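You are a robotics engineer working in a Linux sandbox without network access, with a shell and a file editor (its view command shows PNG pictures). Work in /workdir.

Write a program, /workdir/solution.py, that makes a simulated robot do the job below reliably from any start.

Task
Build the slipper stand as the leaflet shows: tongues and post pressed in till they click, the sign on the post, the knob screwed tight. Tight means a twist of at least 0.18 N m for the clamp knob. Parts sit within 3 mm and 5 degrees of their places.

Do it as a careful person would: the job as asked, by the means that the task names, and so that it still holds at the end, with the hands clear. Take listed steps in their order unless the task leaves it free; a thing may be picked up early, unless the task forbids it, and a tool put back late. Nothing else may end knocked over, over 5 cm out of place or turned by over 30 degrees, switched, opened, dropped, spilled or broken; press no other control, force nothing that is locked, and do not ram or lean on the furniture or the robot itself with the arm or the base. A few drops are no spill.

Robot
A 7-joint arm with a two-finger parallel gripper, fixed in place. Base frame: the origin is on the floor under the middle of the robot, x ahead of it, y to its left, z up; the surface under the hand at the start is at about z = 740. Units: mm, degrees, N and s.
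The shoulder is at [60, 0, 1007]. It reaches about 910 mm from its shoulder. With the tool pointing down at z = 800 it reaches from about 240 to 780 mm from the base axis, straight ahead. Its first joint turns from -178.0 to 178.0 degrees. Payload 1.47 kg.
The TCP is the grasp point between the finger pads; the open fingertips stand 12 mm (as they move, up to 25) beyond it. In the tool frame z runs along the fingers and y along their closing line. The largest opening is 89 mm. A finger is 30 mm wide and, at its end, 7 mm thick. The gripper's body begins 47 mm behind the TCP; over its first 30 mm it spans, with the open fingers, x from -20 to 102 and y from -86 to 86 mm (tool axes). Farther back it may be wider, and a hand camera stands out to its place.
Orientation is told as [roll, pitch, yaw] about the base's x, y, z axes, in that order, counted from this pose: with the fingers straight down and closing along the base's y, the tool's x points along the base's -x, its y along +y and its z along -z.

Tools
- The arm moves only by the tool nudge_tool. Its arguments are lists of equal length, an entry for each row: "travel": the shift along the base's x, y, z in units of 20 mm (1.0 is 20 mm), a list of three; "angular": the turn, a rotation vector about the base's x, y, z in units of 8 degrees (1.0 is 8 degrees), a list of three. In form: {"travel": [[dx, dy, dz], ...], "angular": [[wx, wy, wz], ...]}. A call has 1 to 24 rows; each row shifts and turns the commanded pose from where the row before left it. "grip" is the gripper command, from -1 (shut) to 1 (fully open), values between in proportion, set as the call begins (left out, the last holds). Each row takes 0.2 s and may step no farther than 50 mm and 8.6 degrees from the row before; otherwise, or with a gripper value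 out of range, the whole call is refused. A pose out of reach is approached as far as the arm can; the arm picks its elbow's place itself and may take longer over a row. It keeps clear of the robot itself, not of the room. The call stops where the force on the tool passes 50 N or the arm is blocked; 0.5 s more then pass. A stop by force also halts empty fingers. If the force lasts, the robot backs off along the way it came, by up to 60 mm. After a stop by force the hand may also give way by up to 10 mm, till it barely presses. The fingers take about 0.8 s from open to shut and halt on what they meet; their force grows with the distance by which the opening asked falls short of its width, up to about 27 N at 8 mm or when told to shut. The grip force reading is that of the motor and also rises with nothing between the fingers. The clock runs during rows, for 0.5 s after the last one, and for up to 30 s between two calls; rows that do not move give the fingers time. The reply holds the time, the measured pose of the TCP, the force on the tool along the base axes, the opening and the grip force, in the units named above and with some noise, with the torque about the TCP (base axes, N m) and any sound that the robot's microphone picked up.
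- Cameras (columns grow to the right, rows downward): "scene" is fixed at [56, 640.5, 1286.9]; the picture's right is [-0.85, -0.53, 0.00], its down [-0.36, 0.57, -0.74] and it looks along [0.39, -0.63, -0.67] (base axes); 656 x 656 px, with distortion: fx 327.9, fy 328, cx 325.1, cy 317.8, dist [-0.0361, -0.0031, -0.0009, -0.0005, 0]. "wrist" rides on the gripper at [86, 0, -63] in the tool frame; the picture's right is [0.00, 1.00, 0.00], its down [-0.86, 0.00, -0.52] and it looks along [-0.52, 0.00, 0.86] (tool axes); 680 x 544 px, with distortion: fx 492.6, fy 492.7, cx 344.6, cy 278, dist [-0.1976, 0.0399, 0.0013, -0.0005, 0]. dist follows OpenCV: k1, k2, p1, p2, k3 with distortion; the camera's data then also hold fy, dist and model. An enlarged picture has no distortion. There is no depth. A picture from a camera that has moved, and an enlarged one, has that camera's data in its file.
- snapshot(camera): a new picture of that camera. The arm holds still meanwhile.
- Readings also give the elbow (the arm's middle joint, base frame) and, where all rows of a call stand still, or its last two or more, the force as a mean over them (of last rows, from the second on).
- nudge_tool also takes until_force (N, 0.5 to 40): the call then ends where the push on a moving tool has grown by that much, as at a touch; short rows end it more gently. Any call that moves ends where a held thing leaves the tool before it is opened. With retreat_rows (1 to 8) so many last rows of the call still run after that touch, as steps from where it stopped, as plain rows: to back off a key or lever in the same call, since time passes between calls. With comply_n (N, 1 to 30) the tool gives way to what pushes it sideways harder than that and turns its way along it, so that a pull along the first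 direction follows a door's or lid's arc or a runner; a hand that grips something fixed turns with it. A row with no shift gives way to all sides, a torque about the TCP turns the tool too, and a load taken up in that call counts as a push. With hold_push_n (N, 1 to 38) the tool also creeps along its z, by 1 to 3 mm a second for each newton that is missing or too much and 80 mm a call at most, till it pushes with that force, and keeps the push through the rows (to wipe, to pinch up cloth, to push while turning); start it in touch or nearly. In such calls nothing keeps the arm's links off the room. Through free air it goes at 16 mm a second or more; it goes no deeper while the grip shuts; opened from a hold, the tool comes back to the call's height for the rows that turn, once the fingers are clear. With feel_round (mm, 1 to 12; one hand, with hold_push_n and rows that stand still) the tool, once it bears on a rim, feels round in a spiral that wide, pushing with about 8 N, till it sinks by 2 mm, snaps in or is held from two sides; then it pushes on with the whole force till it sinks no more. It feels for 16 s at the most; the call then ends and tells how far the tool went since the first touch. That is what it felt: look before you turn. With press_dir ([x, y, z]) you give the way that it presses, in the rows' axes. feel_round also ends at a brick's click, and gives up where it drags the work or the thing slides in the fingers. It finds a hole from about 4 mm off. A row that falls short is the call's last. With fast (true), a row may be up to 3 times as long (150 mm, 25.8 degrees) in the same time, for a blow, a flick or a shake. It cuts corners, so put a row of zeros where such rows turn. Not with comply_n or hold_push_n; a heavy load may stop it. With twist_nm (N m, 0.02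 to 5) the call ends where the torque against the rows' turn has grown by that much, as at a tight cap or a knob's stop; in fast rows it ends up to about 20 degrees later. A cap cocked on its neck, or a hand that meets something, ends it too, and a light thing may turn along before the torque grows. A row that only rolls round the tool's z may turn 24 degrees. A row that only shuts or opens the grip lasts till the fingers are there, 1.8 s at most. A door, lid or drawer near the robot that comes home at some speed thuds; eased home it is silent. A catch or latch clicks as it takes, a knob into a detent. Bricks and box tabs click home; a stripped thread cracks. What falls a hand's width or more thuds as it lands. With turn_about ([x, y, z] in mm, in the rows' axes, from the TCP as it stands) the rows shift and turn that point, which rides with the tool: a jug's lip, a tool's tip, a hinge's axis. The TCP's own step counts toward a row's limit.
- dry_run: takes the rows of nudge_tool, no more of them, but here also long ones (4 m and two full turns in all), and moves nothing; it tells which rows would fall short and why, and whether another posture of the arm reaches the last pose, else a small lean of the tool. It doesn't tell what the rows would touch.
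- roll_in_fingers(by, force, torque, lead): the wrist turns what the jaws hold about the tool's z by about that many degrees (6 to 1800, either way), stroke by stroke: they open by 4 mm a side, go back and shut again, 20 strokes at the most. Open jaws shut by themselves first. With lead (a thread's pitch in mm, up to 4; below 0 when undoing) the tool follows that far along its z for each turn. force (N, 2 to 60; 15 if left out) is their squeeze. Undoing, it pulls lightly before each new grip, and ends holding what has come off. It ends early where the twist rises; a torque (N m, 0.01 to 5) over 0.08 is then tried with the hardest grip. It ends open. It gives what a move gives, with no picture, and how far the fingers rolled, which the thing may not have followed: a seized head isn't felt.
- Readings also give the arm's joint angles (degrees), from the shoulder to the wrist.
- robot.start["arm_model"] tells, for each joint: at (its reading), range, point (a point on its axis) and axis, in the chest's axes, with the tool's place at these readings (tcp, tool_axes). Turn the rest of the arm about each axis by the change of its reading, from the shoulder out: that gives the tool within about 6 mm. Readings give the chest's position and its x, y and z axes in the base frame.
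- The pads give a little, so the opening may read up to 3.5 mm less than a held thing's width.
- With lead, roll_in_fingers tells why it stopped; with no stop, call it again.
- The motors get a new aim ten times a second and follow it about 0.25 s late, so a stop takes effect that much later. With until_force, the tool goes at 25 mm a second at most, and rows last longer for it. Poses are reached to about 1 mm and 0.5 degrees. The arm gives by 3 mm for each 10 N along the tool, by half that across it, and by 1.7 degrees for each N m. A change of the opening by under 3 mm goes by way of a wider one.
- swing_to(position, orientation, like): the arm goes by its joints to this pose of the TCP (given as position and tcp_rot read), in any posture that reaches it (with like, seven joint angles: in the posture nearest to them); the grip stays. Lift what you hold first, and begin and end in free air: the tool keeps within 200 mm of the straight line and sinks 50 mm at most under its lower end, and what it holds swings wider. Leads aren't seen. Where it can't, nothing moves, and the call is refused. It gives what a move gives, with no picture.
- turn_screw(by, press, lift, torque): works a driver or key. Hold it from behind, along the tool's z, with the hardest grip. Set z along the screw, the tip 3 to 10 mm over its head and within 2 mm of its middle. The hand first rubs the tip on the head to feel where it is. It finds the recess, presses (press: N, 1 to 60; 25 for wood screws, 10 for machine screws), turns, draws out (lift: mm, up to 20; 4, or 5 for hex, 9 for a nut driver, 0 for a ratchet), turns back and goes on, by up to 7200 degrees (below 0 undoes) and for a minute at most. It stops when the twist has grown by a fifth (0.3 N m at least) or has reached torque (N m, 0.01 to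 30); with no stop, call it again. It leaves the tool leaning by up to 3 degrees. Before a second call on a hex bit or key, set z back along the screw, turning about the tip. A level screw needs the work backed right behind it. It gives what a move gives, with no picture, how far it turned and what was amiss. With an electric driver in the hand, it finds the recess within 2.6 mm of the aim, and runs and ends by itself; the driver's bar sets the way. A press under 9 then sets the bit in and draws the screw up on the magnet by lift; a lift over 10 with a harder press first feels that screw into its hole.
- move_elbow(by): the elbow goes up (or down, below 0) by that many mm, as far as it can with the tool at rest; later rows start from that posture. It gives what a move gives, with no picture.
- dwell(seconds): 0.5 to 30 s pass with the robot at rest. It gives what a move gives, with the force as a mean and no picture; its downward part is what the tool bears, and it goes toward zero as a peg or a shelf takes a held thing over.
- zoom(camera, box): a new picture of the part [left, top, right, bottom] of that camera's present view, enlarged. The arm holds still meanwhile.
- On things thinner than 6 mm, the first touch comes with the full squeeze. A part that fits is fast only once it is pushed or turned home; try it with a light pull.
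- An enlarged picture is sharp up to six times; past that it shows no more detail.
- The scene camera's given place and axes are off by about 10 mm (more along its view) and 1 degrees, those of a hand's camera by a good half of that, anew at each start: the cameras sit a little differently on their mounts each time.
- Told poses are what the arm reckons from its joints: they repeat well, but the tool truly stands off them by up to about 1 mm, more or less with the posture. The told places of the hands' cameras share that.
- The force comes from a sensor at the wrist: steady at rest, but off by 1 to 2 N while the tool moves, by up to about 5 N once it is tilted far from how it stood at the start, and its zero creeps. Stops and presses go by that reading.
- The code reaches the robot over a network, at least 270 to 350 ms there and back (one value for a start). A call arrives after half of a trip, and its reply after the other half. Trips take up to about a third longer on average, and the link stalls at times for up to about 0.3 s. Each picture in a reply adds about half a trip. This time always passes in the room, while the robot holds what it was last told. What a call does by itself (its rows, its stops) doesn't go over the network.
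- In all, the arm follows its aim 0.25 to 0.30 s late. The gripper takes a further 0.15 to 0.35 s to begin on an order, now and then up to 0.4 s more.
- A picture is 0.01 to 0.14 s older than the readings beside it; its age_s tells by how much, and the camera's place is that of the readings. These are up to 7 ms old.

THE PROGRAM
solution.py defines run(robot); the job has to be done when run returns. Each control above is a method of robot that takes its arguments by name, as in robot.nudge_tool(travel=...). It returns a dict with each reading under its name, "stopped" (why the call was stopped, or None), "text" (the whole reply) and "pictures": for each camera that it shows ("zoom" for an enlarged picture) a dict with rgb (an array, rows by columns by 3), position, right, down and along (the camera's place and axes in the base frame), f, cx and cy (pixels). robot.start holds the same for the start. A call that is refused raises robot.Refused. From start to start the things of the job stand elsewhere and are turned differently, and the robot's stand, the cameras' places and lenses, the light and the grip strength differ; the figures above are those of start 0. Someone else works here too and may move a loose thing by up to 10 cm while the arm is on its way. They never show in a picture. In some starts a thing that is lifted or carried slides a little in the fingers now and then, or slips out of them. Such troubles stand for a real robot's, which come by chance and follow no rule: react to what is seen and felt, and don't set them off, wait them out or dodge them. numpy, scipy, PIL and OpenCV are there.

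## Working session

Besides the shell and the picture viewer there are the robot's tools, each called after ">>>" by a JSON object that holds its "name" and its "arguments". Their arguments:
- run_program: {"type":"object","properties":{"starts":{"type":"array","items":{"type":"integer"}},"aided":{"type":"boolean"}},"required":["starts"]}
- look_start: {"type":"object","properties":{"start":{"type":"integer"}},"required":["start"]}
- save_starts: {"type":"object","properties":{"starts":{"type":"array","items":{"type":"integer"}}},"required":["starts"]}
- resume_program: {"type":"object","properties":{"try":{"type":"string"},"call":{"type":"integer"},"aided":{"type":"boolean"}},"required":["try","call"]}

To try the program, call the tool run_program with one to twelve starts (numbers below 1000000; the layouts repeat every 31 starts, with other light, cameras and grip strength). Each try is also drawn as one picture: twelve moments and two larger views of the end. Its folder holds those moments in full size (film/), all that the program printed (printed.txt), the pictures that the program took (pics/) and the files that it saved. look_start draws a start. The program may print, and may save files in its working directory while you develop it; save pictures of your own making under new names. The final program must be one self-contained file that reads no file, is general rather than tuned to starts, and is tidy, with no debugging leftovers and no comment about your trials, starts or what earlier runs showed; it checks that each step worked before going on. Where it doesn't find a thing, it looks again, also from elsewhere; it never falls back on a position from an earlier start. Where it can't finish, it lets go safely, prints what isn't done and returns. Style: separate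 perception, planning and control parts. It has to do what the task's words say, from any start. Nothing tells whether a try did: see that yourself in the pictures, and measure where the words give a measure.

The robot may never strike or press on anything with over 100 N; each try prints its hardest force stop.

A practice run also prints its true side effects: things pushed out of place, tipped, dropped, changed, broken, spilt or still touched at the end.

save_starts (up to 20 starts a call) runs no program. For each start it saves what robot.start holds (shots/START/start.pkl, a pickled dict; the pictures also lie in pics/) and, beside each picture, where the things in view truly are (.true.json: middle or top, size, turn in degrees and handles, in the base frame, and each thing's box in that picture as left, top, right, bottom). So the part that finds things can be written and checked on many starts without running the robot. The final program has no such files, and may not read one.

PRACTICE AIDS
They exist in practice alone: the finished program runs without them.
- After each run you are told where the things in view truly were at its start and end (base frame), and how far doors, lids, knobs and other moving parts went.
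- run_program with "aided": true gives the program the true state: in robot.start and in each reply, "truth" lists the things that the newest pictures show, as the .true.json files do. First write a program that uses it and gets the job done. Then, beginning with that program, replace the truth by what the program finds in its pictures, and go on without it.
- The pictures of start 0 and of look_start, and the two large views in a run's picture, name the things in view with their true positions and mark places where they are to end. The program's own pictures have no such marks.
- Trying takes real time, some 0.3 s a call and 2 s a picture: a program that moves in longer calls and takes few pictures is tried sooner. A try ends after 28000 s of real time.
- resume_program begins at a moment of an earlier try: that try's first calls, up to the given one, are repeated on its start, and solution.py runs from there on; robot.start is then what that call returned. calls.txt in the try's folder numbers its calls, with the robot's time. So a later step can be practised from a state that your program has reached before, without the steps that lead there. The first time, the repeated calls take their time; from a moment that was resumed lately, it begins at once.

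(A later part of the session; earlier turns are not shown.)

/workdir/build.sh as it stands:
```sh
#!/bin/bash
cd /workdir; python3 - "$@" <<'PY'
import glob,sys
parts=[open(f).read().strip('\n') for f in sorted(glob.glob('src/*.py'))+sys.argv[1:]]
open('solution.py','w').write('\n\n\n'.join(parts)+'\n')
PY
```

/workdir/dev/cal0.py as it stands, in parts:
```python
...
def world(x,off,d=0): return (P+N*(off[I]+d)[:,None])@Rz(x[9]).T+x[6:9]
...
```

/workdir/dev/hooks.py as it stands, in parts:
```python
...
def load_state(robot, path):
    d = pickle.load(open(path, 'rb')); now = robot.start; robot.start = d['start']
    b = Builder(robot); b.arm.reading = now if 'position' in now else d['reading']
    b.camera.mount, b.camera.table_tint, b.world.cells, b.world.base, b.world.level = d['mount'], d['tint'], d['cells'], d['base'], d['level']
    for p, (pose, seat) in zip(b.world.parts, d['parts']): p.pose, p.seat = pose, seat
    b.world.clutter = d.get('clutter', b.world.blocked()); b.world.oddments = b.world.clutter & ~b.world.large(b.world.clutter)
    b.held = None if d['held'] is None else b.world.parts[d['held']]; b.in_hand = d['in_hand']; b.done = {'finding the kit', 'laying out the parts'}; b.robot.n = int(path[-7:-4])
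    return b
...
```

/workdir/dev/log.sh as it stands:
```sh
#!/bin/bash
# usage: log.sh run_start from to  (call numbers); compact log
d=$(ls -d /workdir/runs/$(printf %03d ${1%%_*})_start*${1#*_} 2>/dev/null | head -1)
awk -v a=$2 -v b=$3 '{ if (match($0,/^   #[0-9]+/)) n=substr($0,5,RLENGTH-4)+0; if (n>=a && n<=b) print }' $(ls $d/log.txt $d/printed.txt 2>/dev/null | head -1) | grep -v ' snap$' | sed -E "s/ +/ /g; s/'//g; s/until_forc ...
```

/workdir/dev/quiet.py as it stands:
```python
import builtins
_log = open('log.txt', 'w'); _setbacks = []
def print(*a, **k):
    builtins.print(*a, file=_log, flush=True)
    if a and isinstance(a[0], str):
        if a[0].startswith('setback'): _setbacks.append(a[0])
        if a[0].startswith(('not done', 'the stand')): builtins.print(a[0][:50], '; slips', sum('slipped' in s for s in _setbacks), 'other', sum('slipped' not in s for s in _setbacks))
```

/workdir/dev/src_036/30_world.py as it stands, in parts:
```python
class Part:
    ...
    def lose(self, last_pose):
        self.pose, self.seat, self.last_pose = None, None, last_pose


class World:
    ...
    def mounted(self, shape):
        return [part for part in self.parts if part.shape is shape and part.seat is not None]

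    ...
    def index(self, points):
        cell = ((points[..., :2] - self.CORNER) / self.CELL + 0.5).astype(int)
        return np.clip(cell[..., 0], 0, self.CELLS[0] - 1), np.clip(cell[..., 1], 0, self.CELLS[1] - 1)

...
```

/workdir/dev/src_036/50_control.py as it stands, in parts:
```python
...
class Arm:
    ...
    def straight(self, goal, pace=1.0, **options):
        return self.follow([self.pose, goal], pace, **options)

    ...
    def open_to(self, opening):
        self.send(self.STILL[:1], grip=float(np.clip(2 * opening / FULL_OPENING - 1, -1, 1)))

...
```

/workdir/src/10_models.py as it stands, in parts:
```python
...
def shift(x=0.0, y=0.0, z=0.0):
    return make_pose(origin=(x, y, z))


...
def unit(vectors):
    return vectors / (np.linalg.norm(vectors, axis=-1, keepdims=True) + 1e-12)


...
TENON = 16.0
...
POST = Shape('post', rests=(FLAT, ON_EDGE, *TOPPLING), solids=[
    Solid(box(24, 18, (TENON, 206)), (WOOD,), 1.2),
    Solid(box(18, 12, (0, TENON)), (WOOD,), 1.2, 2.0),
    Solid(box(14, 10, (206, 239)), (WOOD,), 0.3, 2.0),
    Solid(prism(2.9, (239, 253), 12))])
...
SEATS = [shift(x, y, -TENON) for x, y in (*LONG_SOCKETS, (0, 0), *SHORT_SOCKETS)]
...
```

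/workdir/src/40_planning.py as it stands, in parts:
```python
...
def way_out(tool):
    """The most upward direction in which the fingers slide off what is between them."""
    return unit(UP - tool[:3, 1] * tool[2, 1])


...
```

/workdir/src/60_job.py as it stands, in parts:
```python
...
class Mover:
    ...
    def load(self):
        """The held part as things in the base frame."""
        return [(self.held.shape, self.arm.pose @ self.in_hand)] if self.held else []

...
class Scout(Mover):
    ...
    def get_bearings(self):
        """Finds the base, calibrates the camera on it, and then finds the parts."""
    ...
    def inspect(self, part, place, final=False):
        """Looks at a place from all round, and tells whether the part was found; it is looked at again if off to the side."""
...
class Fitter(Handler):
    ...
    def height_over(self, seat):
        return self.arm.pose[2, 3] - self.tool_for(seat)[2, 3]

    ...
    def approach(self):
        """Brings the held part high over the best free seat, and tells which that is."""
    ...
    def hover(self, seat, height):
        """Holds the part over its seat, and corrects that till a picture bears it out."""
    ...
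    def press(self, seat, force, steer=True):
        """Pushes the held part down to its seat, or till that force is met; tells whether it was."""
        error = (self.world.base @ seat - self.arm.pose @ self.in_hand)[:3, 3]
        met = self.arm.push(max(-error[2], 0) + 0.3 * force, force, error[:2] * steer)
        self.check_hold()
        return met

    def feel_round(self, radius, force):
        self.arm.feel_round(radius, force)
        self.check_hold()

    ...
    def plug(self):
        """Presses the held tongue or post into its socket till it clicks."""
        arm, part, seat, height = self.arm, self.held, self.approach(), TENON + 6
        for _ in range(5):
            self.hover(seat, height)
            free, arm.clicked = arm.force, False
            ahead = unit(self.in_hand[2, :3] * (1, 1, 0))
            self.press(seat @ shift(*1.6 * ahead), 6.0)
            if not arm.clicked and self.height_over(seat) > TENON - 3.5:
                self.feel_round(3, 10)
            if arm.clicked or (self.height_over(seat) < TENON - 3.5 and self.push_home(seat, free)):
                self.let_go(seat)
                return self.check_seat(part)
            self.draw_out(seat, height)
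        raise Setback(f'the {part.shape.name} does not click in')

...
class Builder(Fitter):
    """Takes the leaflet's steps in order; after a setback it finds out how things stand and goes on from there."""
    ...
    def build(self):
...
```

```bash
cd /workdir && dev/log.sh 38_3125 1360 1400 200 | head -70; echo ......; dev/log.sh 38_3125 1683 1716 200 | head -60
```

```text
 #1360 swing0 [482.5, -63.5, 815.4] [0.0, 59.9, -144.3] force: [0.6, 1.0, -0.2] w: 43.9 q: [-48.6, 36.3, 4.3, 141.6, -82.0, -57.1, 2.1] 
 fit sight post d [ 0. -0.61 1.49 -0.14 -0. 0. ] seen 0.71 agree 1.00
 #1362 n4 [481.5, -65.3, 801.0] [0.2, 59.9, -143.6] mf: [0.2, 0.78, 0.11] w: 43.9 q: [-48.7, 39.2, 4.0, 140.4, -81.8, -57.3, -0.1] 
 #1363 n10 {uf: 5} [481.2, -65.1, 770.1] [-0.1, 60.4, -144.3] mf: [0.61, 0.61, 0.09] w: 43.9 q: [-48.8, 45.8, 4.1, 138.9, -78.6, -58.3, -5.9] 
 #1364 n1 {grip: -1.0} [481.2, -65.1, 770.2] [-0.1, 60.4, -144.2] mf: [0.53, 0.68, 0.07] w: 17.9 q: [-48.8, 45.8, 4.1, 138.9, -78.7, -58.3, -5.8] 
 #1365 n8 {uf: 12} [481.1, -65.2, 800.4] [-0.1, 60.3, -144.3] mf: [0.49, 0.88, -0.5] w: 17.9 q: [-48.9, 39.6, 4.1, 140.8, -81.1, -57.8, -0.9] 
== plug at call 1365
 #1366 swing0 [480.9, -64.9, 835.5] [-0.2, 60.3, -144.3] force: [0.4, 0.8, -0.4] w: 17.9 q: [-48.9, 32.6, 4.1, 142.1, -84.5, -57.4, 6.0] 
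 #1367 swing0 [481.3, -65.2, 890.7] [-0.1, 60.3, -144.3] force: [0.3, 0.6, -0.7] w: 17.9 q: [-48.6, 22.3, 3.8, 141.9, -90.6, -57.7, 18.5] 
 #1368 swing0 [480.9, -65.2, 960.0] [-0.1, 60.3, -144.3] force: [0.5, 1.0, -0.4] w: 17.9 q: [-47.6, 11.1, 3.1, 138.6, -98.6, -59.4, 35.3] 
 #1369 swing0 [560.4, -76.2, 1040.1] [-0.4, 60.3, -144.6] force: [0.4, 1.2, -0.6] w: 17.9 q: [-41.4, 14.1, 4.6, 113.5, -106.9, -58.9, 61.9] 
 REFUSED swing_to {position: [714.70, -189.74, 1119.45], orientation: [64.36, 22.33, -114.17], like: [-30.76, 12.94, 4.74, 102.99, -81.53, -10.94, 9.91]} it found no way there; nothing moved
 #1370 n11 [714.6, -189.3, 1119.2] [64.5, 22.0, -114.1] mf: [0.53, 0.52, -0.48] w: 17.9 q: [-26.2, 12.9, -0.3, 103.0, -81.5, -11.6, 10.3] 
 REFUSED swing_to {position: [701.11, -255.17, 1164.83], orientation: [56.12, -18.30, -128.84], like: [-19.23, 11.85, 3.78, 92.50, -56.00, 36.77, -42.04]} it found no way there; nothing moved
 #1371 n9 [701.5, -255.6, 1164.8] [56.1, -18.2, -128.9] mf: [-0.25, 0.33, -0.54] w: 17.9 q: [-24.6, 12.1, 9.9, 92.3, -57.7, 37.7, -41.2] 
 #1372 swing0 [588.8, -168.5, 1134.2] [0.1, -30.0, -88.7] force: [-0.4, 0.5, -0.3] w: 17.9 q: [-8.6, 10.6, 3.7, 82.3, -30.6, 84.3, -93.9] 
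 #1373 swing0 [646.4, -184.6, 1063.9] [0.2, -30.0, -88.8] force: [-0.4, 0.0, 0.0] w: 17.9 q: [-9.0, 22.4, 2.9, 77.4, -31.6, 77.8, -91.4] 
 #1374 swing0 [646.7, -184.2, 1010.3] [0.2, -30.0, -88.8] force: [-0.1, 0.5, -0.1] w: 17.9 q: [-9.3, 22.8, 2.6, 85.0, -32.8, 70.5, -87.5] 
 #1375 swing0 [647.0, -184.2, 975.7] [0.2, -30.0, -88.8] force: [-0.5, 0.6, -0.1] w: 17.9 q: [-9.4, 23.9, 2.3, 88.9, -33.8, 66.2, -84.9] 
 fit feel_out post d [ 5.53 1.01 -5. -0.03 -0.53 -0.38] seen 0.56 agree 1.00
 fit check_base base d [ 0.08 -0.36 -0.1 0. 0. -0.2 ] seen 0.35 agree 1.00
 #1377 n5 {uf: 8} [644.5, -181.4, 950.6] [-0.2, -29.7, -88.6] mf: [-0.51, 0.48, -0.06] w: 17.9 q: [-9.5, 24.7, 2.2, 91.5, -34.2, 63.6, -83.2] 
 fit feel_out post d [ 0.35 0.19 -0.63 -0.05 -0.14 0.05] seen 0.57 agree 0.98
 fit feel_out post d [ 0.35 0.19 -0.62 -0.05 -0.16 0.05] seen 0.57 agree 0.98
 fit feel_out post d [ 0.59 0.27 0.73 -0.02 -0.29 0.16] seen 0.54 agree 0.84
 fit feel_out post d [ 0.77 0.34 -1.41 0.01 -0.41 0.23] seen 0.61 agree 0.92
 fit feel_out post d [ 5.19 0.53 -3.81 0.11 -1.06 0.2 ] seen 0.58 agree 0.88
 fit feel_out post d [-4.28 0.22 5.33 -0.03 0.8 0.1 ] seen 0.55 agree 0.85
 fit feel_out post d [ 7.58 0.64 -6.65 0.14 -1. 0.16] seen 0.62 agree 0.73
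 fit feel_out post d [-12.36 0.17 4.62 -0.04 3.6 0.11] seen 0.55 agree 0.85
 fit feel_out post d [ 33.74 0.4 6.47 0.03 -11.78 -0.02] seen 0.57 agree 0.98
 fit feel_out post d [-28.63 0.06 4.42 -0.07 9.19 0.12] seen 0.55 agree 0.85
 fit feel_out post d [ 51.54 0.94 10.53 0.24 -17.08 0.2 ] seen 0.59 agree 0.87
 fit feel_out post d [-50.39 -0.08 6.83 -0.12 16.75 0.15] seen 0.55 agree 0.85
 fit check_base base d [-0.16 0.31 0.04 -0. -0. -0.03] seen 0.36 agree 1.00
 #1379 n12 {uf: 6.0} [646.4, -181.0, 940.3] [-0.1, -29.7, -88.7] force: [-0.2, 0.2, 1.2] w: 17.9 q: [-9.4, 25.6, 2.1, 91.8, -34.6, 62.5, -82.5] STOPPED
 #1380 n8 {uf: 13.0} [646.9, -180.9, 940.1] [-0.1, -30.0, -88.7] force: [-0.6, 0.2, 1.3] w: 17.9 q: [-9.2, 25.7, 2.0, 91.8, -34.9, 62.5, -82.1] STOPPED
 #1381 n4 [645.9, -180.7, 942.8] [0.0, -29.3, -88.8] mf: [-0.4, 0.42, -0.1] w: 17.9 q: [-9.6, 25.2, 2.2, 91.8, -34.1, 62.6, -82.9] 
 #1382 n6 {uf: 8} [645.4, -181.2, 951.4] [0.0, -29.3, -88.8] mf: [-0.28, 0.41, -0.08] w: 17.9 q: [-9.6, 24.7, 2.3, 91.2, -33.8, 63.6, -83.5] 
 #1383 n4 {uf: 8} [645.3, -181.2, 951.1] [0.0, -29.2, -88.3] mf: [-0.01, 0.41, -0.04] w: 17.9 q: [-9.7, 24.6, 2.4, 91.6, -33.8, 63.1, -83.9] 
 fit feel_out post d [-0.34 -0.91 -0.38 -0.31 0.14 -0.04] seen 0.57 agree 0.97
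 fit check_base base d [ 0.03 -0.07 0.07 -0. -0. 0. ] seen 0.35 agree 1.00
 #1385 n12 {uf: 6.0} [645.7, -183.5, 939.9] [0.0, -29.3, -88.3] force: [-0.1, 0.3, 1.2] w: 17.9 q: [-9.8, 25.3, 2.1, 92.3, -34.2, 61.7, -83.3] STOPPED
 #1386 n7 {uf: 13.0} [646.7, -183.4, 939.7] [-0.1, -29.5, -88.3] force: [-0.4, 0.4, 0.9] w: 17.9 q: [-9.7, 25.6, 2.1, 91.9, -34.4, 62.0, -83.1] STOPPED
 #1387 n4 [646.1, -182.6, 942.6] [0.0, -29.4, -88.3] mf: [-0.31, 0.43, 0.06] w: 17.9 q: [-9.7, 25.2, 2.1, 92.0, -34.2, 62.2, -83.3] 
 #1388 n6 {uf: 8} [646.1, -183.0, 952.1] [0.0, -29.4, -88.3] mf: [-0.37, 0.36, -0.03] w: 17.9 q: [-9.7, 24.7, 2.2, 91.2, -33.9, 63.3, -84.0] 
 #1389 n4 {uf: 8} [644.7, -180.2, 951.4] [0.4, -29.7, -88.5] mf: [0.12, 0.42, -0.18] w: 17.9 q: [-9.4, 24.2, 2.2, 92.2, -34.4, 62.8, -83.1] 
 fit feel_out post d [-1.34 -0.08 0.65 -0.06 0.65 -0.01] seen 0.58 agree 0.95
 fit feel_out post d [-1.33 -0.08 0.63 -0.06 0.64 -0.01] seen 0.58 agree 0.95
 fit feel_out post d [-0.07 -0.01 0.97 -0.03 -0.09 0.03] seen 0.54 agree 0.81
 fit feel_out post d [-1.04 -0.08 -1.33 -0.06 0.4 -0.03] seen 0.62 agree 0.84
 fit feel_out post d [ 4.7 -0.04 -6.35 -0.04 -1.01 -0.09] seen 0.60 agree 0.81
 fit feel_out post d [-4.74 -0.03 5.21 -0.03 0.85 -0. ] seen 0.55 agree 0.84
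 fit feel_out post d [ 9.62 0.16 -6.33 0.04 -2.01 -0.01] seen 0.62 agree 0.73
 fit feel_out post d [-18.42 -0.2 -0.1 -0.11 6.5 0.02] seen 0.58 agree 0.95
 fit feel_out post d [ 32.04 0.1 7.32 0.02 -10.99 -0.11] seen 0.58 agree 0.95
 fit feel_out post d [-29.28 -0.18 4.35 -0.08 9.32 0.07] seen 0.55 agree 0.83
 fit feel_out post d [ 50.93 0.12 8.12 0.03 -16.43 -0.15] seen 0.61 agree 0.78
 fit feel_out post d [-51.09 -0.34 6.66 -0.12 16.67 0.12] seen 0.56 agree 0.83
 fit check_base base d [ 0.11 0.14 0.06 -0. -0. 0.01] seen 0.35 agree 1.00
 #1391 n12 {uf: 6.0} [644.9, -183.4, 939.6] [0.4, -29.8, -88.5] force: [-0.3, 0.5, 1.1] w: 17.9 q: [-9.6, 25.0, 1.9, 93.0, -34.8, 61.3, -82.5] STOPPED
 #1392 n8 {uf: 13.0} [644.8, -183.9, 939.4] [0.7, -29.9, -88.8] force: [-0.6, -0.1, 1.3] w: 17.9 q: [-9.6, 24.9, 1.8, 93.3, -35.0, 61.0, -82.2] STOPPED
 #1393 n4 [644.5, -183.7, 942.4] [0.6, -29.8, -88.7] mf: [-0.03, 0.4, 0.11] w: 17.9 q: [-9.6, 24.6, 1.9, 93.1, -34.8, 61.3, -82.5] 
 #1394 n6 {uf: 8} [644.9, -183.9, 951.0] [0.7, -29.8, -88.7] mf: [-0.02, 0.34, -0.09] w: 17.9 q: [-9.6, 24.2, 2.0, 92.4, -34.5, 62.3, -83.2] 
 #1395 n4 {uf: 8} [644.7, -179.6, 951.5] [0.7, -29.8, -89.3] mf: [-0.32, 0.54, 0.06] w: 17.9 q: [-9.1, 24.3, 2.0, 92.1, -34.4, 62.9, -82.4] 
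 fit feel_out post d [-1.32 -0.41 -0.53 -0.12 0.31 -0.04] seen 0.58 agree 0.94
 fit check_base base d [-0.25 -0.12 -0.03 -0. 0. 0. ] seen 0.34 agree 1.00
 #1397 n12 {uf: 6.0} [644.6, -184.5, 939.6] [0.6, -29.8, -89.3] force: [-0.3, 0.4, 1.3] w: 17.9 q: [-9.5, 25.0, 1.7, 92.9, -34.8, 61.3, -82.0] STOPPED
 #1398 n7 {uf: 13.0} [645.6, -184.3, 939.1] [0.5, -29.9, -89.2] force: [-0.4, 0.2, 1.4] w: 17.9 q: [-9.4, 25.3, 1.7, 92.6, -34.8, 61.5, -82.0] STOPPED
 #1399 n4 [645.0, -184.2, 942.2] [0.5, -29.9, -89.2] mf: [-0.1, 0.52, 0.15] w: 17.9 q: [-9.4, 25.0, 1.7, 92.5, -34.8, 61.9, -82.2] 
......
 #1683 n8 {uf: 12} [481.2, -66.1, 800.9] [0.1, 60.0, -144.1] mf: [0.11, 1.56, -0.15] w: 17.9 q: [-48.8, 39.3, 4.0, 140.7, -81.4, -57.5, -0.4] 
== plug at call 1683
 #1684 swing0 [480.9, -66.0, 836.1] [0.0, 59.9, -144.1] force: [0.2, 1.3, -0.1] w: 17.9 q: [-48.8, 32.2, 3.9, 141.9, -84.9, -57.1, 6.6] 
 #1685 swing0 [480.9, -65.8, 891.7] [0.0, 59.9, -144.1] force: [0.0, 1.2, -0.3] w: 17.9 q: [-48.4, 21.9, 3.6, 141.7, -91.2, -57.5, 19.1] 
 #1686 swing0 [480.5, -66.1, 961.4] [-0.1, 60.0, -144.3] force: [0.5, 1.6, 0.1] w: 17.9 q: [-47.4, 10.8, 2.9, 138.1, -99.4, -59.4, 36.3] 
 #1687 swing0 [560.5, -76.8, 1040.9] [-0.2, 60.0, -144.3] force: [0.0, 1.2, -0.3] w: 17.9 q: [-41.1, 14.1, 4.4, 113.0, -107.4, -59.0, 62.4] 
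 REFUSED swing_to {position: [715.51, -190.13, 1121.53], orientation: [64.60, 22.34, -114.14], like: [-30.63, 12.99, 4.62, 102.63, -81.88, -10.88, 10.33]} it found no way there; nothing moved
 #1688 n11 [715.5, -190.5, 1121.6] [64.7, 22.3, -114.0] mf: [-0.05, 0.93, -0.1] w: 17.9 q: [-25.8, 13.0, -0.9, 102.6, -81.1, -12.0, 10.3] 
 REFUSED swing_to {position: [701.68, -255.49, 1166.51], orientation: [56.38, -18.18, -129.12], like: [-19.18, 11.94, 3.78, 92.22, -56.20, 36.92, -41.70]} it found no way there; nothing moved
 #1689 n9 [702.2, -255.2, 1167.1] [56.5, -18.2, -129.4] mf: [-0.76, 0.96, 0.01] w: 17.9 q: [-23.5, 12.2, 8.9, 91.9, -57.8, 38.0, -40.8] 
 #1690 swing0 [589.8, -167.7, 1135.7] [-0.2, -29.9, -88.9] force: [-0.7, 0.9, 0.0] w: 17.9 q: [-8.3, 11.3, 3.6, 81.2, -30.5, 85.2, -93.9] 
 #1691 swing0 [646.4, -185.1, 1065.0] [-0.1, -29.9, -89.0] force: [-1.0, 1.4, 0.2] w: 17.9 q: [-8.9, 22.8, 2.8, 76.5, -31.4, 78.5, -91.5] 
 #1692 swing0 [646.4, -184.8, 1009.9] [-0.2, -29.9, -89.0] force: [-0.7, 1.3, 0.0] w: 17.9 q: [-9.3, 23.1, 2.5, 84.6, -32.6, 71.1, -87.5] 
 #1693 swing0 [646.7, -184.1, 974.9] [-0.1, -29.9, -89.0] force: [-0.3, 0.7, 0.5] w: 17.9 q: [-9.4, 24.2, 2.3, 88.5, -33.6, 66.6, -84.9] 
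 fit feel_out post d [ 4.41 0.55 -4.6 -0.23 -0.33 -0.47] seen 0.57 agree 0.99
 fit check_base base d [ 0.24 -0.24 -0.15 -0. 0. -0. ] seen 0.35 agree 0.99
 #1695 n5 {uf: 8} [644.7, -181.7, 950.4] [0.2, -29.6, -88.7] mf: [-0.37, 0.92, 0.28] w: 17.9 q: [-9.5, 24.5, 2.2, 91.9, -34.2, 62.9, -83.2] 
 fit feel_out post d [ 0.43 0.29 -0.8 -0.04 0.12 0.04] seen 0.58 agree 0.96
 fit check_base base d [-0.04 0.23 0.03 -0. 0. 0.02] seen 0.36 agree 0.99
 #1697 n12 {uf: 6.0} [645.6, -182.7, 939.9] [0.3, -29.6, -88.7] force: [-0.2, 0.6, 1.6] w: 17.9 q: [-9.6, 25.2, 2.0, 92.6, -34.6, 61.6, -82.5] STOPPED
 #1698 n8 {uf: 13.0} [645.9, -182.4, 939.6] [0.4, -29.9, -88.8] force: [-0.6, 0.5, 1.6] w: 17.9 q: [-9.3, 25.3, 1.9, 92.6, -35.0, 61.6, -82.1] STOPPED
 #1699 n4 [644.9, -182.6, 942.7] [0.3, -29.8, -88.8] mf: [-0.71, 0.68, 0.28] w: 17.9 q: [-9.5, 24.9, 1.9, 92.6, -34.7, 61.9, -82.5] 
 #1700 n5 {uf: 8} [645.7, -182.1, 951.0] [0.4, -29.8, -88.8] mf: [-0.66, 0.7, 0.24] w: 17.9 q: [-9.4, 24.6, 2.0, 91.8, -34.4, 62.9, -83.1] 
 #1701 n4 {uf: 8} [644.1, -180.6, 951.5] [0.4, -29.8, -88.3] mf: [-0.52, 0.81, 0.29] w: 17.9 q: [-9.4, 24.1, 2.1, 92.5, -34.5, 62.6, -83.2] 
 fit feel_out post d [-0.67 -0.45 -0.18 -0.18 0.32 -0.08] seen 0.60 agree 0.93
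 fit check_base base d [ 0.09 0.04 0.08 0. -0. -0.03] seen 0.35 agree 1.00
 #1703 n12 {uf: 6.0} [645.1, -183.1, 939.4] [0.4, -29.8, -88.3] force: [-0.4, 0.7, 1.6] w: 17.9 q: [-9.5, 24.9, 1.9, 93.1, -34.9, 61.2, -82.6] STOPPED
 #1704 n7 {uf: 13.0} [645.2, -183.2, 939.3] [0.3, -29.7, -88.3] force: [-0.9, 0.9, 1.2] w: 17.9 q: [-9.6, 25.0, 1.9, 93.0, -34.8, 61.2, -82.7] STOPPED
 #1705 n4 [644.9, -182.9, 942.4] [0.4, -29.8, -88.3] mf: [-0.68, 0.85, 0.34] w: 17.9 q: [-9.5, 24.8, 1.9, 92.9, -34.8, 61.5, -82.8] 
 #1706 n6 {uf: 8} [644.7, -182.6, 951.2] [0.4, -29.8, -88.3] mf: [-0.42, 0.76, 0.11] w: 17.9 q: [-9.5, 24.2, 2.0, 92.3, -34.5, 62.5, -83.4] 
 #1707 n4 {uf: 8} [645.4, -180.6, 950.9] [0.4, -29.8, -88.8] mf: [-0.61, 0.81, 0.31] w: 17.9 q: [-9.2, 24.5, 2.0, 91.9, -34.4, 63.0, -82.9] 
 fit feel_out post d [-0.67 -0.3 0.42 -0.04 0.17 -0.12] seen 0.58 agree 0.92
 fit feel_out post d [-0.68 -0.3 0.43 -0.04 0.17 -0.12] seen 0.58 agree 0.92
 fit feel_out post d [ 0.26 -0.23 1.18 -0.01 -0.37 -0.06] seen 0.54 agree 0.80
 fit feel_out post d [-0.17 -0.24 -1.65 -0.02 -0.15 -0.09] seen 0.61 agree 0.82
 fit feel_out post d [ 4.88 -0.19 -6.09 -0. -1.16 -0.14] seen 0.61 agree 0.77
 fit feel_out post d [-4.62 -0.31 5.74 -0.04 0.66 -0.06] seen 0.55 agree 0.83
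 fit feel_out post d [10.01 -0.04 -6.31 0.06 -2.3 -0.11] seen 0.62 agree 0.72
 fit feel_out post d [-12.7 -0.38 5.04 -0.07 3.43 -0.03] seen 0.55 agree 0.83
 fit feel_out post d [ 31.23 -0.1 3.95 0.04 -10.33 -0.23] seen 0.60 agree 0.85
 fit feel_out post d [-29.03 -0.54 4.93 -0.13 9.09 0.02] seen 0.55 agree 0.84
 fit feel_out post d [ 47.23 0.23 6.58 0.18 -14.68 -0.19] seen 0.61 agree 0.69
 fit feel_out post d [-50.69 -0.77 7.15 -0.2 16.57 0.1 ] seen 0.55 agree 0.84
 fit check_base base d [-0.06 0.03 0.02 -0. 0. 0.01] seen 0.35 agree 1.00
 #1709 n12 {uf: 6.0} [644.9, -183.9, 938.2] [0.6, -30.1, -89.0] force: [-0.8, 0.5, 0.9] w: 17.9 q: [-9.3, 25.1, 1.7, 93.2, -35.2, 61.1, -81.7] STOPPED
 #1710 n7 {uf: 13.0} [644.8, -183.5, 924.6] [0.7, -30.2, -89.0] force: [-0.5, 0.8, 0.4] w: 17.9 q: [-9.3, 25.8, 1.5, 94.3, -35.8, 59.5, -80.6] 
 #1711 n2 {uf: 13.0} [645.1, -183.7, 923.2] [0.5, -30.2, -88.9] force: [-1.6, 1.3, 4.7] w: 17.9 q: [-9.2, 26.0, 1.4, 94.1, -35.9, 59.6, -80.6] heard: snap 
 #1712 n1 {grip: -0.23} [645.1, -183.7, 923.3] [0.5, -30.2, -88.9] mf: [-0.73, 0.87, 0.86] w: 34.1 q: [-9.2, 26.0, 1.4, 94.2, -35.9, 59.5, -80.6] 
 #1713 swing0 [644.4, -171.8, 944.5] [0.5, -30.2, -88.9] force: [-0.2, 1.3, 1.1] w: 34.1 q: [-8.3, 24.4, 2.0, 93.0, -35.1, 62.5, -81.1] 
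 #1714 swing0 [643.8, -155.9, 971.7] [0.6, -30.2, -88.9] force: [-0.9, 0.7, 0.9] w: 34.1 q: [-7.0, 22.7, 2.7, 91.2, -34.3, 66.5, -81.7] 
 fit refine_seat post d [ 0.38 -0.05 -0.2 0.06 1.08 -0.44] seen 0.85 agree 0.98
 #1716 swing0 [508.1, -122.9, 1007.0] [0.7, -30.3, -89.0] force: [-0.5, 0.7, 1.2] w: 34.1 q: [-6.2, -5.2, 4.0, 120.6, -33.0, 65.9, -79.3] 
```

```bash
cd /workdir && for a in "3100 206 221" "3105 495 506" "3106 298 311" "3110 1146 1160" "3111 322 335" "3114 1176 1188" "3121 1861 1873"; do set -- $a; echo "== $1"; dev/log.sh 38_$1 $2 $3 170 | grep -v "swing" | tail -6; done
```

```text
== 3100
 #217 n5 {uf: 8} [687.0, 75.7, 946.5] [0.0, -29.9, 97.7] mf: [-0.12, 0.27, 1.04] w: 18.0 q: [-2.8, 37.7, -1.1, 70.5, 30.5, 79.8, 70.9] 
 fit feel_out post d [ 0.25 0.13 -0.3 -0.06 -0.07 -0.03] seen 0.55 agree 0.89
 fit check_base base d [-0.08 -0.1 0.13 0. 0. -0.03] seen 0.35 agree 1.00
 #219 n12 {uf: 6.0} [686.7, 76.7, 922.8] [0.0, -29.9, 97.7] force: [-0.3, 0.5, 1.4] w: 18.0 q: [-2.6, 38.5, -1.0, 73.1, 30.9, 76.8, 69.4] 
 #220 n2 {uf: 13.0} [686.8, 77.2, 921.2] [0.0, -30.0, 97.7] force: [-1.2, 1.3, 5.6] w: 18.0 q: [-2.6, 38.7, -1.0, 73.0, 30.9, 76.8, 69.4] heard: snap 
 #221 n1 {grip: -0.23} [686.7, 77.3, 921.2] [0.0, -30.0, 97.7] mf: [-0.25, 0.61, 1.79] w: 34.0 q: [-2.6, 38.6, -1.0, 73.2, 30.9, 76.7, 69.4] 
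== 3105
 fit feel_out post d [ 44.14 -0.43 5.3 -0.14 -12.99 -0.1 ] seen 0.56 agree 0.76
 fit feel_out post d [-3.17 -1.71 2.05 -0.69 -2.15 0.24] seen 0.50 agree 0.67
 fit check_base base d [ 0.3 0.27 -0.08 0. -0. 0.02] seen 0.36 agree 0.99
 #504 n12 {uf: 6.0} [564.1, 53.0, 925.5] [0.0, -28.6, 177.9] force: [-0.4, -0.6, 0.7] w: 18.0 q: [3.9, 34.4, 0.7, 75.0, 2.9, 99.0, 6.4] 
 #505 n2 {uf: 13.0} [564.9, 53.0, 924.6] [0.0, -28.7, 177.9] force: [-0.1, -1.1, 5.9] w: 18.0 q: [3.9, 34.7, 0.7, 74.8, 2.9, 99.1, 6.4] heard: snap 
 #506 n1 {grip: -0.23} [564.8, 53.0, 924.6] [0.0, -28.7, 177.9] mf: [-0.27, -0.87, 0.53] w: 34.1 q: [3.9, 34.6, 0.7, 74.9, 2.9, 99.1, 6.4] 
== 3106
 #307 n5 {uf: 8} [552.5, 25.7, 947.0] [0.1, -29.4, -179.4] mf: [-0.05, 0.55, -0.5] w: 18.1 q: [1.3, 31.6, 1.8, 76.1, 0.1, 101.8, 2.4] 
 fit feel_out post d [ 0.76 -0.25 -0.97 -0.08 -0.25 0.14] seen 0.57 agree 0.96
 fit check_base base d [-0.03 -0.05 -0.04 -0. -0. 0.04] seen 0.34 agree 0.99
 #309 n12 {uf: 6.0} [551.8, 26.7, 924.9] [0.2, -29.4, -179.4] force: [-0.2, 0.5, 1.8] w: 18.1 q: [1.4, 32.1, 1.8, 78.9, 0.1, 98.4, 2.4] 
 #310 n2 {uf: 13.0} [552.6, 26.0, 923.7] [0.1, -29.5, -179.3] force: [1.9, 0.2, 5.8] w: 18.1 q: [1.3, 32.3, 1.8, 78.8, 0.2, 98.4, 2.4] heard: snap 
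 #311 n1 {grip: -0.23} [552.6, 26.0, 923.7] [0.1, -29.5, -179.3] mf: [-0.04, 0.64, 0.51] w: 34.0 q: [1.3, 32.3, 1.8, 78.7, 0.2, 98.5, 2.3] 
== 3110
 fit feel_out post d [ 54.49 0.57 12.84 0.11 -19.48 0. ] seen 0.56 agree 0.92
 fit feel_out post d [-51.29 -0.04 7.22 -0.14 17.14 0.1 ] seen 0.55 agree 0.84
 fit check_base base d [ 0.07 -0.04 -0.01 0. -0. -0.02] seen 0.35 agree 0.99
 #1158 n12 {uf: 6.0} [594.1, -18.0, 926.6] [0.2, -29.9, 87.9] force: [0.9, 1.6, -0.7] w: 17.9 q: [-15.3, 18.5, 2.2, 102.7, 30.9, 68.5, 64.8] 
 #1159 n2 {uf: 13.0} [594.4, -17.0, 924.1] [0.1, -30.0, 88.1] force: [1.7, 3.4, 2.4] w: 17.9 q: [-15.3, 18.7, 2.3, 102.9, 31.0, 68.2, 64.5] heard: snap 
 #1160 n1 {grip: -0.23} [594.6, -17.0, 924.1] [0.2, -30.0, 88.0] mf: [0.51, 1.53, -0.23] w: 33.8 q: [-15.3, 18.8, 2.3, 102.8, 31.0, 68.2, 64.6] 
== 3111
 fit feel_out post d [ 54.46 0.66 13.61 0.08 -19.31 -0.15] seen 0.56 agree 0.92
 fit feel_out post d [-5.37 -2.47 0.6 -1.1 -0.11 0.04] seen 0.52 agree 0.53
 fit check_base base d [ 0.02 -0.21 0.08 0. 0. -0.02] seen 0.34 agree 1.00
 #333 n11 {uf: 6.0} [585.6, -22.1, 924.1] [-0.2, -29.0, -160.8] force: [0.7, -0.4, -1.0] w: 18.1 q: [3.4, 38.0, -2.6, 69.7, -7.1, 100.0, -17.8] 
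 #334 n2 {uf: 13.0} [586.7, -21.4, 921.7] [-0.1, -29.1, -160.8] force: [2.2, -0.1, 2.9] w: 18.1 q: [3.4, 38.5, -2.6, 69.3, -7.1, 100.0, -17.7] heard: snap 
 #335 n1 {grip: -0.23} [587.1, -21.3, 921.7] [-0.1, -29.1, -160.8] mf: [1.02, -0.42, -0.16] w: 34.0 q: [3.4, 38.6, -2.6, 69.2, -7.1, 100.0, -17.7] 
== 3114
 fit feel_out post d [ 50.57 -0.9 8.68 -0.19 -16.59 -0.18] seen 0.55 agree 0.86
 fit feel_out post d [-8.36 -2.2 0.96 -0.75 0.26 0.09] seen 0.50 agree 0.52
 fit check_base base d [-0.05 0.34 0.02 -0. 0. -0.02] seen 0.33 agree 1.00
 #1186 n12 {uf: 6.0} [596.5, -8.8, 924.0] [-0.1, -29.6, 178.3] force: [-0.4, -0.9, -2.8] w: 18.0 q: [-2.0, 44.0, 1.5, 59.6, -0.4, 106.0, 1.1] 
 #1187 n2 {uf: 13.0} [597.3, -8.4, 922.7] [-0.1, -29.7, 178.3] force: [1.7, 0.2, 1.3] w: 18.0 q: [-1.9, 44.4, 1.5, 59.2, -0.5, 106.1, 1.2] heard: snap 
 #1188 n1 {grip: -0.23} [597.3, -8.3, 922.8] [0.0, -29.7, 178.3] mf: [-0.31, -1.04, -1.71] w: 34.0 q: [-1.9, 44.4, 1.5, 59.2, -0.5, 106.1, 1.2] 
== 3121
 fit feel_out post d [ 51.46 -0.34 9.98 -0.07 -17.46 -0.05] seen 0.57 agree 0.89
 fit feel_out post d [-48.97 -1.07 7.07 -0.39 16.5 -0.05] seen 0.55 agree 0.82
 fit check_base base d [ 0.05 0.08 0.02 0. -0. -0.02] seen 0.36 agree 1.00
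 #1871 n12 {uf: 6.0} [562.8, -27.0, 922.9] [-0.3, -29.9, -172.4] force: [-0.1, -0.6, 0.9] w: 18.0 q: [-1.6, 34.9, 0.8, 74.9, -4.4, 99.9, -7.9] 
 #1872 n2 {uf: 13.0} [563.3, -26.9, 921.9] [-0.2, -30.1, -172.5] force: [-1.2, 0.5, 6.1] w: 18.0 q: [-1.5, 35.2, 0.8, 74.6, -4.4, 100.0, -7.8] heard: snap 
 #1873 n1 {grip: -0.23} [563.2, -26.8, 921.9] [-0.2, -30.0, -172.5] mf: [-0.05, -0.27, -0.07] w: 34.0 q: [-1.5, 35.1, 0.8, 74.7, -4.4, 99.9, -7.8] 
```

```bash
cd /workdir && python3 - <<'E'
p='src/60_job.py'; s=open(p).read()
old=s[s.index("        arm, part, seat, height = self.arm, self.held, self.approach(), TENON + 6"):s.index("            if arm.clicked or (self.height_over(seat) < TENON - 3.5")]
new='''        arm, part, seat, height = self.arm, self.held, self.approach(), TENON + 6
        ahead = unit(self.in_hand[2, :3] * (1, 1, 0))
        for radius in (3, 3, 4, 4, 5):
            self.hover(seat, height)
            free, arm.clicked = arm.force, False
            self.press(seat @ shift(*1.6 * ahead), 6.0)
            if not arm.clicked and self.height_over(seat) > TENON / 2:
                self.feel_round(radius, 10)
'''
s=s.replace(old,new); open(p,'w').write(s)
E
cat > dev/x_bias.py <<'E'
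BIAS = (4.5, 0, -5.5)
_feel = Builder.feel_out
def _biased(self, view):
    if getattr(self, 'true_in_hand', None) is not None: self.in_hand = self.true_in_hand
    r = _feel(self, view); self.true_in_hand = self.in_hand; self.in_hand = self.in_hand @ shift(*BIAS); return r
Builder.feel_out = _biased
def run(robot):
    b = load_state(robot, '/workdir/runs/038_start3100/s206.pkl')
    try: b.plug(); builtins.print('plugged', b.robot.n)
    except Setback as e: builtins.print('setback', e)
E
ls runs/038_start3100/s*.pkl | tail -3; ./build.sh dev/hooks.py dev/quiet.py dev/x_bias.py
python3 - <<'E'
import glob,re
import numpy as np
for tag in ('033','030','029','038'):
  out=[]
  for f in sorted(glob.glob(f'runs/{tag}*/log.txt')):
    what=None; z=None; hov=None
    for l in open(f):
        m=re.match(r'  fit feel_out (\w+)',l)
        if m: what=m[1]; hov=z
        m=re.match(r'   #(\d+) .*? t: \S+ \[(.*?)\]',l)
        if m:
            z=float(m[2].split(',')[2])
            if 'heard: snap' in l and what=='post': out.append(round(hov-z,1))
  print(tag,out)
E
```

```text
runs/038_start3100/s107.pkl
runs/038_start3100/s122.pkl
runs/038_start3100/s206.pkl
033 [22.8, 23.2, 22.6, 23.4, 22.5, 22.1, 22.6, 22.9, 22.5, 23.4, 23.1, 23.0]
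030 [22.8, 22.0, 23.0, 23.8, 22.7, 23.3, 23.6, 22.7]
029 [22.7, 23.3, 22.1, 22.9, 22.1, 21.8, 21.8, 23.5]
038 [25.3, 23.4, 23.3, 25.5, 23.9, 24.0, 24.6, 27.7]
```

>>> {"name": "resume_program", "arguments": {"try": "038_start3100", "call": 206, "aided": true}}

```text
start 3100: the program ran to its end; ended at 497 s after 31 calls; force stops 0; side effects: stand post is still touched; picture: runs/039_start3100/film.png
truly, at the start (base frame, mm): slipper stand base middle [685.0, 95.0, 753.0], turned -82.0 degrees; slipper sign middle [476.0, -49.0, 758.0], turned 147.0 degrees; short tongue middle [680.0, -199.0, 746.0], turned -79.0 degrees; short tongue middle [703.0, 280.0, 746.0], turned -92.0 degrees; long tongue middle [626.0, 367.0, 746.0], turned -77.0 degrees; long tongue middle [715.0, -101.0, 746.0], turned -97.0 degrees; stand post middle [812.0, 107.0, 749.0], turned 179.0 degrees; clamp knob middle [498.0, 245.0, 754.0], turned -51.0 degrees; small nine tile middle [550.0, 455.0, 749.0], turned -78.0 degrees; small two tile middle [625.0, 455.0, 749.0], turned -65.0 degrees; small zero tile middle [550.0, 530.0, 749.0], turned -155.0 degrees; small six tile middle [625.0, 530.0, 749.0], turned -105.0 degrees
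truly, at the end (base frame, mm): slipper stand base middle [685.0, 95.0, 753.0], turned -82.0 degrees; slipper sign middle [476.0, -49.0, 758.0], turned 147.0 degrees; short tongue middle [680.0, -199.0, 746.0], turned -79.0 degrees; short tongue middle [703.0, 280.0, 746.0], turned -92.0 degrees; long tongue middle [717.0, 166.0, 840.0], turned -81.0 degrees; long tongue middle [735.0, 35.0, 842.0], turned -82.0 degrees; stand post middle [680.0, 114.0, 902.0], turned 10.0 degrees; clamp knob middle [498.0, 245.0, 754.0], turned -51.0 degrees; slipper stand leaflet middle [940.0, -194.0, 873.0], turned -89.0 degrees; small two tile middle [625.0, 455.0, 749.0], turned -65.0 degrees; small nine tile middle [550.0, 455.0, 749.0], turned -78.0 degrees
setback the post does not come over its place
```

```bash
cd /workdir; dev/log.sh 39_3100 216 260 200 | awk '!/feel_out/ || c++<3 {print} /^ #/{c=0}' | head -70
```

```text
 fit feel_out post d [-2.91 1.69 1.73 0.6 0.21 -0.09] seen 0.67 agree 0.18
 fit feel_out post d [-8.88 0.22 8.62 0.03 -4.54 -0.18] seen 0.56 agree 0.48
 fit feel_out post d [-5.21 1.54 7.44 0.64 -4.4 -0.05] seen 0.55 agree 0.45
 fit check_base base d [ 0.48 0.83 -0.17 0. -0. -0.02] seen 0.31 agree 1.00
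 #217 n5 {uf: 8} [684.2, 92.9, 942.0] [-0.1, -25.6, 97.7] mf: [-0.19, 0.19, 0.79] w: 24.0 q: [2.1, 35.9, -3.7, 73.4, 28.4, 76.5, 73.2] 
 fit feel_out post d [-3.73 -0.25 3.29 -0.3 -0.56 -1.15] seen 0.55 agree 0.74
 fit feel_out post d [-3.87 -0.27 3.56 -0.3 -0.55 -1.16] seen 0.55 agree 0.77
 fit feel_out post d [-0.83 0.32 9.88 -0.05 -1.43 -0.97] seen 0.49 agree 0.75
 fit check_base base d [-0.17 0.02 0.15 0. 0. 0.01] seen 0.34 agree 1.00
 #219 n4 {uf: 8} [684.2, 98.2, 940.4] [0.0, -24.5, 98.8] mf: [-0.06, -0.28, 4.13] w: 24.0 q: [3.0, 36.3, -3.8, 72.7, 27.2, 76.7, 73.4] 
 #220 n4 {uf: 8} [684.3, 98.8, 940.2] [0.1, -24.4, 99.2] mf: [0.52, -0.28, 6.29] w: 24.0 q: [3.0, 36.7, -3.7, 72.0, 27.0, 77.2, 73.2] 
 #221 n4 {uf: 8} [684.2, 99.1, 939.9] [0.1, -25.2, 98.6] mf: [1.32, 0.0, 8.17] w: 24.0 q: [2.7, 36.6, -3.6, 72.5, 27.8, 76.9, 73.2] 
 fit feel_out post d [-5.68 -0.12 7.5 -0.13 2.5 -0.33] seen 0.48 agree 0.81
 fit feel_out post d [ 2.59 0.85 13.03 0.34 -1.16 -0.15] seen 0.51 agree 0.67
 fit feel_out post d [-5.09 -0.21 7.63 -0.2 2.42 -0.46] seen 0.49 agree 0.76
 fit check_base base d [ 0.17 -0.14 -0.03 0. -0. -0.03] seen 0.36 agree 0.99
 #223 n4 {uf: 8} [683.6, 99.4, 940.2] [0.5, -25.0, 98.7] force: [-0.3, 0.7, 2.2] w: 24.0 q: [2.7, 36.9, -3.6, 71.9, 27.5, 77.5, 73.4] STOPPED
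 #224 n4 [682.5, 99.7, 949.9] [1.0, -24.9, 98.5] mf: [0.27, 0.52, 0.79] w: 24.0 q: [2.7, 36.7, -3.6, 70.5, 27.1, 79.3, 74.4] 
 #225 n5 {uf: 8} [683.3, 99.6, 940.1] [0.1, -24.2, 99.0] force: [-0.2, 0.5, 2.2] w: 24.0 q: [3.1, 36.2, -3.7, 72.8, 26.9, 76.7, 73.4] STOPPED
 #226 n4 [683.1, 99.2, 950.2] [0.0, -23.8, 99.0] mf: [-0.15, 0.41, 0.66] w: 24.0 q: [3.3, 35.7, -3.9, 72.0, 26.4, 77.7, 74.1] 
 #227 n5 {uf: 8} [683.6, 99.3, 940.1] [-0.1, -23.8, 99.0] force: [0.0, 0.3, 2.2] w: 24.0 q: [3.3, 36.1, -3.8, 73.1, 26.6, 76.3, 73.5] STOPPED
 #228 n4 [683.3, 99.3, 949.5] [0.0, -23.8, 99.0] mf: [-0.17, 0.47, 1.01] w: 24.0 q: [3.3, 35.8, -3.9, 72.0, 26.4, 77.6, 74.1] 
 fit feel_out post d [-5.23 0.82 8.81 0.09 2.48 -0.95] seen 0.49 agree 0.88
 fit check_base base d [-0.33 -0.04 -0.01 0. 0. -0.01] seen 0.35 agree 1.00
 #230 n5 {uf: 8} [683.6, 98.4, 939.9] [-0.2, -25.0, 99.6] force: [0.1, 0.2, 1.7] w: 24.0 q: [2.5, 36.5, -3.4, 72.6, 27.4, 76.9, 72.5] STOPPED
 #231 n4 [683.6, 98.4, 949.7] [-0.2, -24.9, 99.6] mf: [-0.29, 0.73, 0.66] w: 24.0 q: [2.5, 36.1, -3.4, 71.6, 27.2, 78.2, 73.1] 
 #232 n5 {uf: 8} [683.5, 99.4, 939.8] [0.0, -25.3, 99.4] force: [0.0, 0.4, 1.7] w: 24.0 q: [2.4, 36.6, -3.3, 72.4, 27.6, 77.2, 72.6] STOPPED
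 #233 n4 [683.1, 98.8, 949.7] [0.0, -25.2, 99.4] mf: [-0.37, 0.5, 0.89] w: 24.0 q: [2.3, 36.3, -3.3, 71.4, 27.4, 78.5, 73.1] 
 #234 n5 {uf: 8} [683.8, 98.4, 939.6] [-0.1, -25.5, 99.6] force: [-0.8, 0.2, 1.7] w: 24.0 q: [2.2, 36.8, -3.2, 72.3, 27.7, 77.3, 72.3] STOPPED
 #235 n4 [683.6, 98.4, 949.4] [0.0, -25.4, 99.6] mf: [-0.32, 0.5, 1.0] w: 24.0 q: [2.2, 36.4, -3.2, 71.2, 27.5, 78.6, 72.9] 
 fit feel_out post d [-6.06 0.65 5.92 0.2 3.15 -0.31] seen 0.47 agree 0.87
 fit feel_out post d [-7.52 0.7 6.49 0.22 4.27 -0.17] seen 0.47 agree 0.84
 fit feel_out post d [-5.96 0.66 6.54 0.23 3.74 -0.18] seen 0.44 agree 0.79
 fit check_base base d [0.09 0.09 0.1 0. 0. 0.03] seen 0.34 agree 1.00
```

View /workdir/runs/039_start3100/film.png

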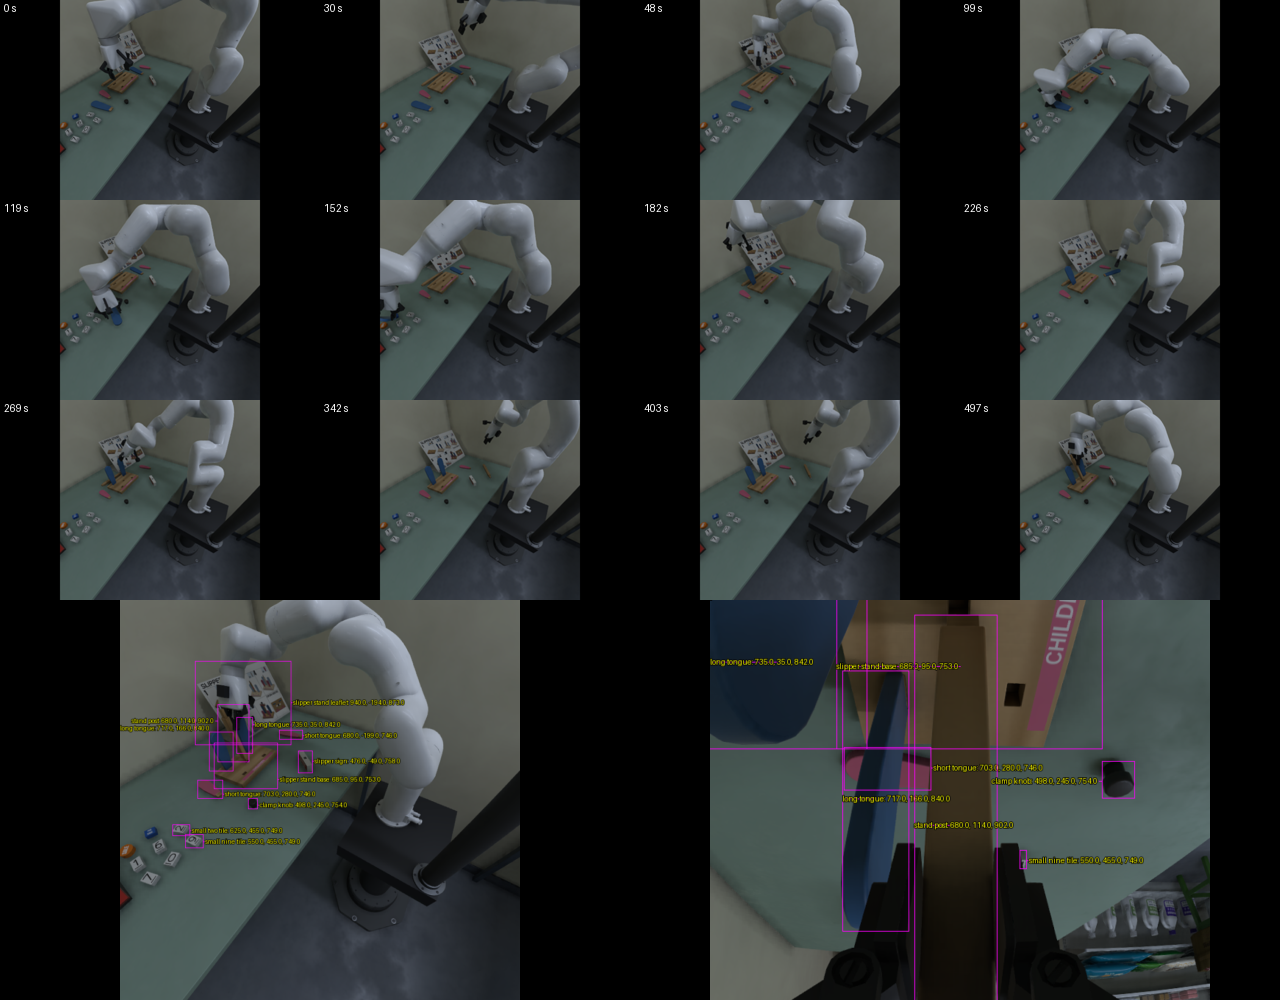

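>>> {"name": "save_starts", "arguments": {"starts": [2043]}}

```text
shots/2043: start.pkl, pics/000_scene.true.json, pics/000_wrist.true.json
```

```bash
cd /workdir && cat > dev/x_bias.py <<'E'
BIAS = (3.5, 0, -4.0)
_feel = Builder.feel_out
def _biased(self, view):
    if not getattr(self, 'plugging', False): return _feel(self, view)
    if getattr(self, 'true_in_hand', None) is not None: self.in_hand = self.true_in_hand
    r = _feel(self, view); self.true_in_hand = self.in_hand; self.in_hand = self.in_hand @ shift(*BIAS); return r
Builder.feel_out = _biased
_plug = Builder.plug
def _plugging(self):
    self.plugging, self.true_in_hand = True, None
    try: _plug(self)
    finally: self.plugging = False
Builder.plug = _plugging
_locate = Builder.locate_base
def _located(self, views):
    _locate(self, views); self.world.parts[0].seat, self.world.parts[1].seat = SEATS[:2]
Builder.locate_base = _located
_left = Builder.steps_left
Builder.steps_left = lambda self: [] if self.world.mounted(POST) or self.robot.n > 260 else _left(self)
def run(robot):
    now, robot.start = robot.start, pickle.load(open('/workdir/shots/2043/start.pkl', 'rb'))
    b = Builder(robot); arm = b.arm; arm.reading = now
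    arm.open_to(34); arm.straight(shift(*45 * way_out(arm.pose)) @ arm.pose, 0.6); arm.straight(shift(z=250) @ arm.pose, 0.6)
    b.get_bearings(); b.done = {'finding the kit', 'laying out the parts'}
    post = b.world.parts[2]; post.lose(None); b.inspect(post, np.array([348., -410, 752]))
    b.build()
E
./build.sh dev/hooks.py dev/quiet.py dev/x_bias.py
```

```text
(no output)
```

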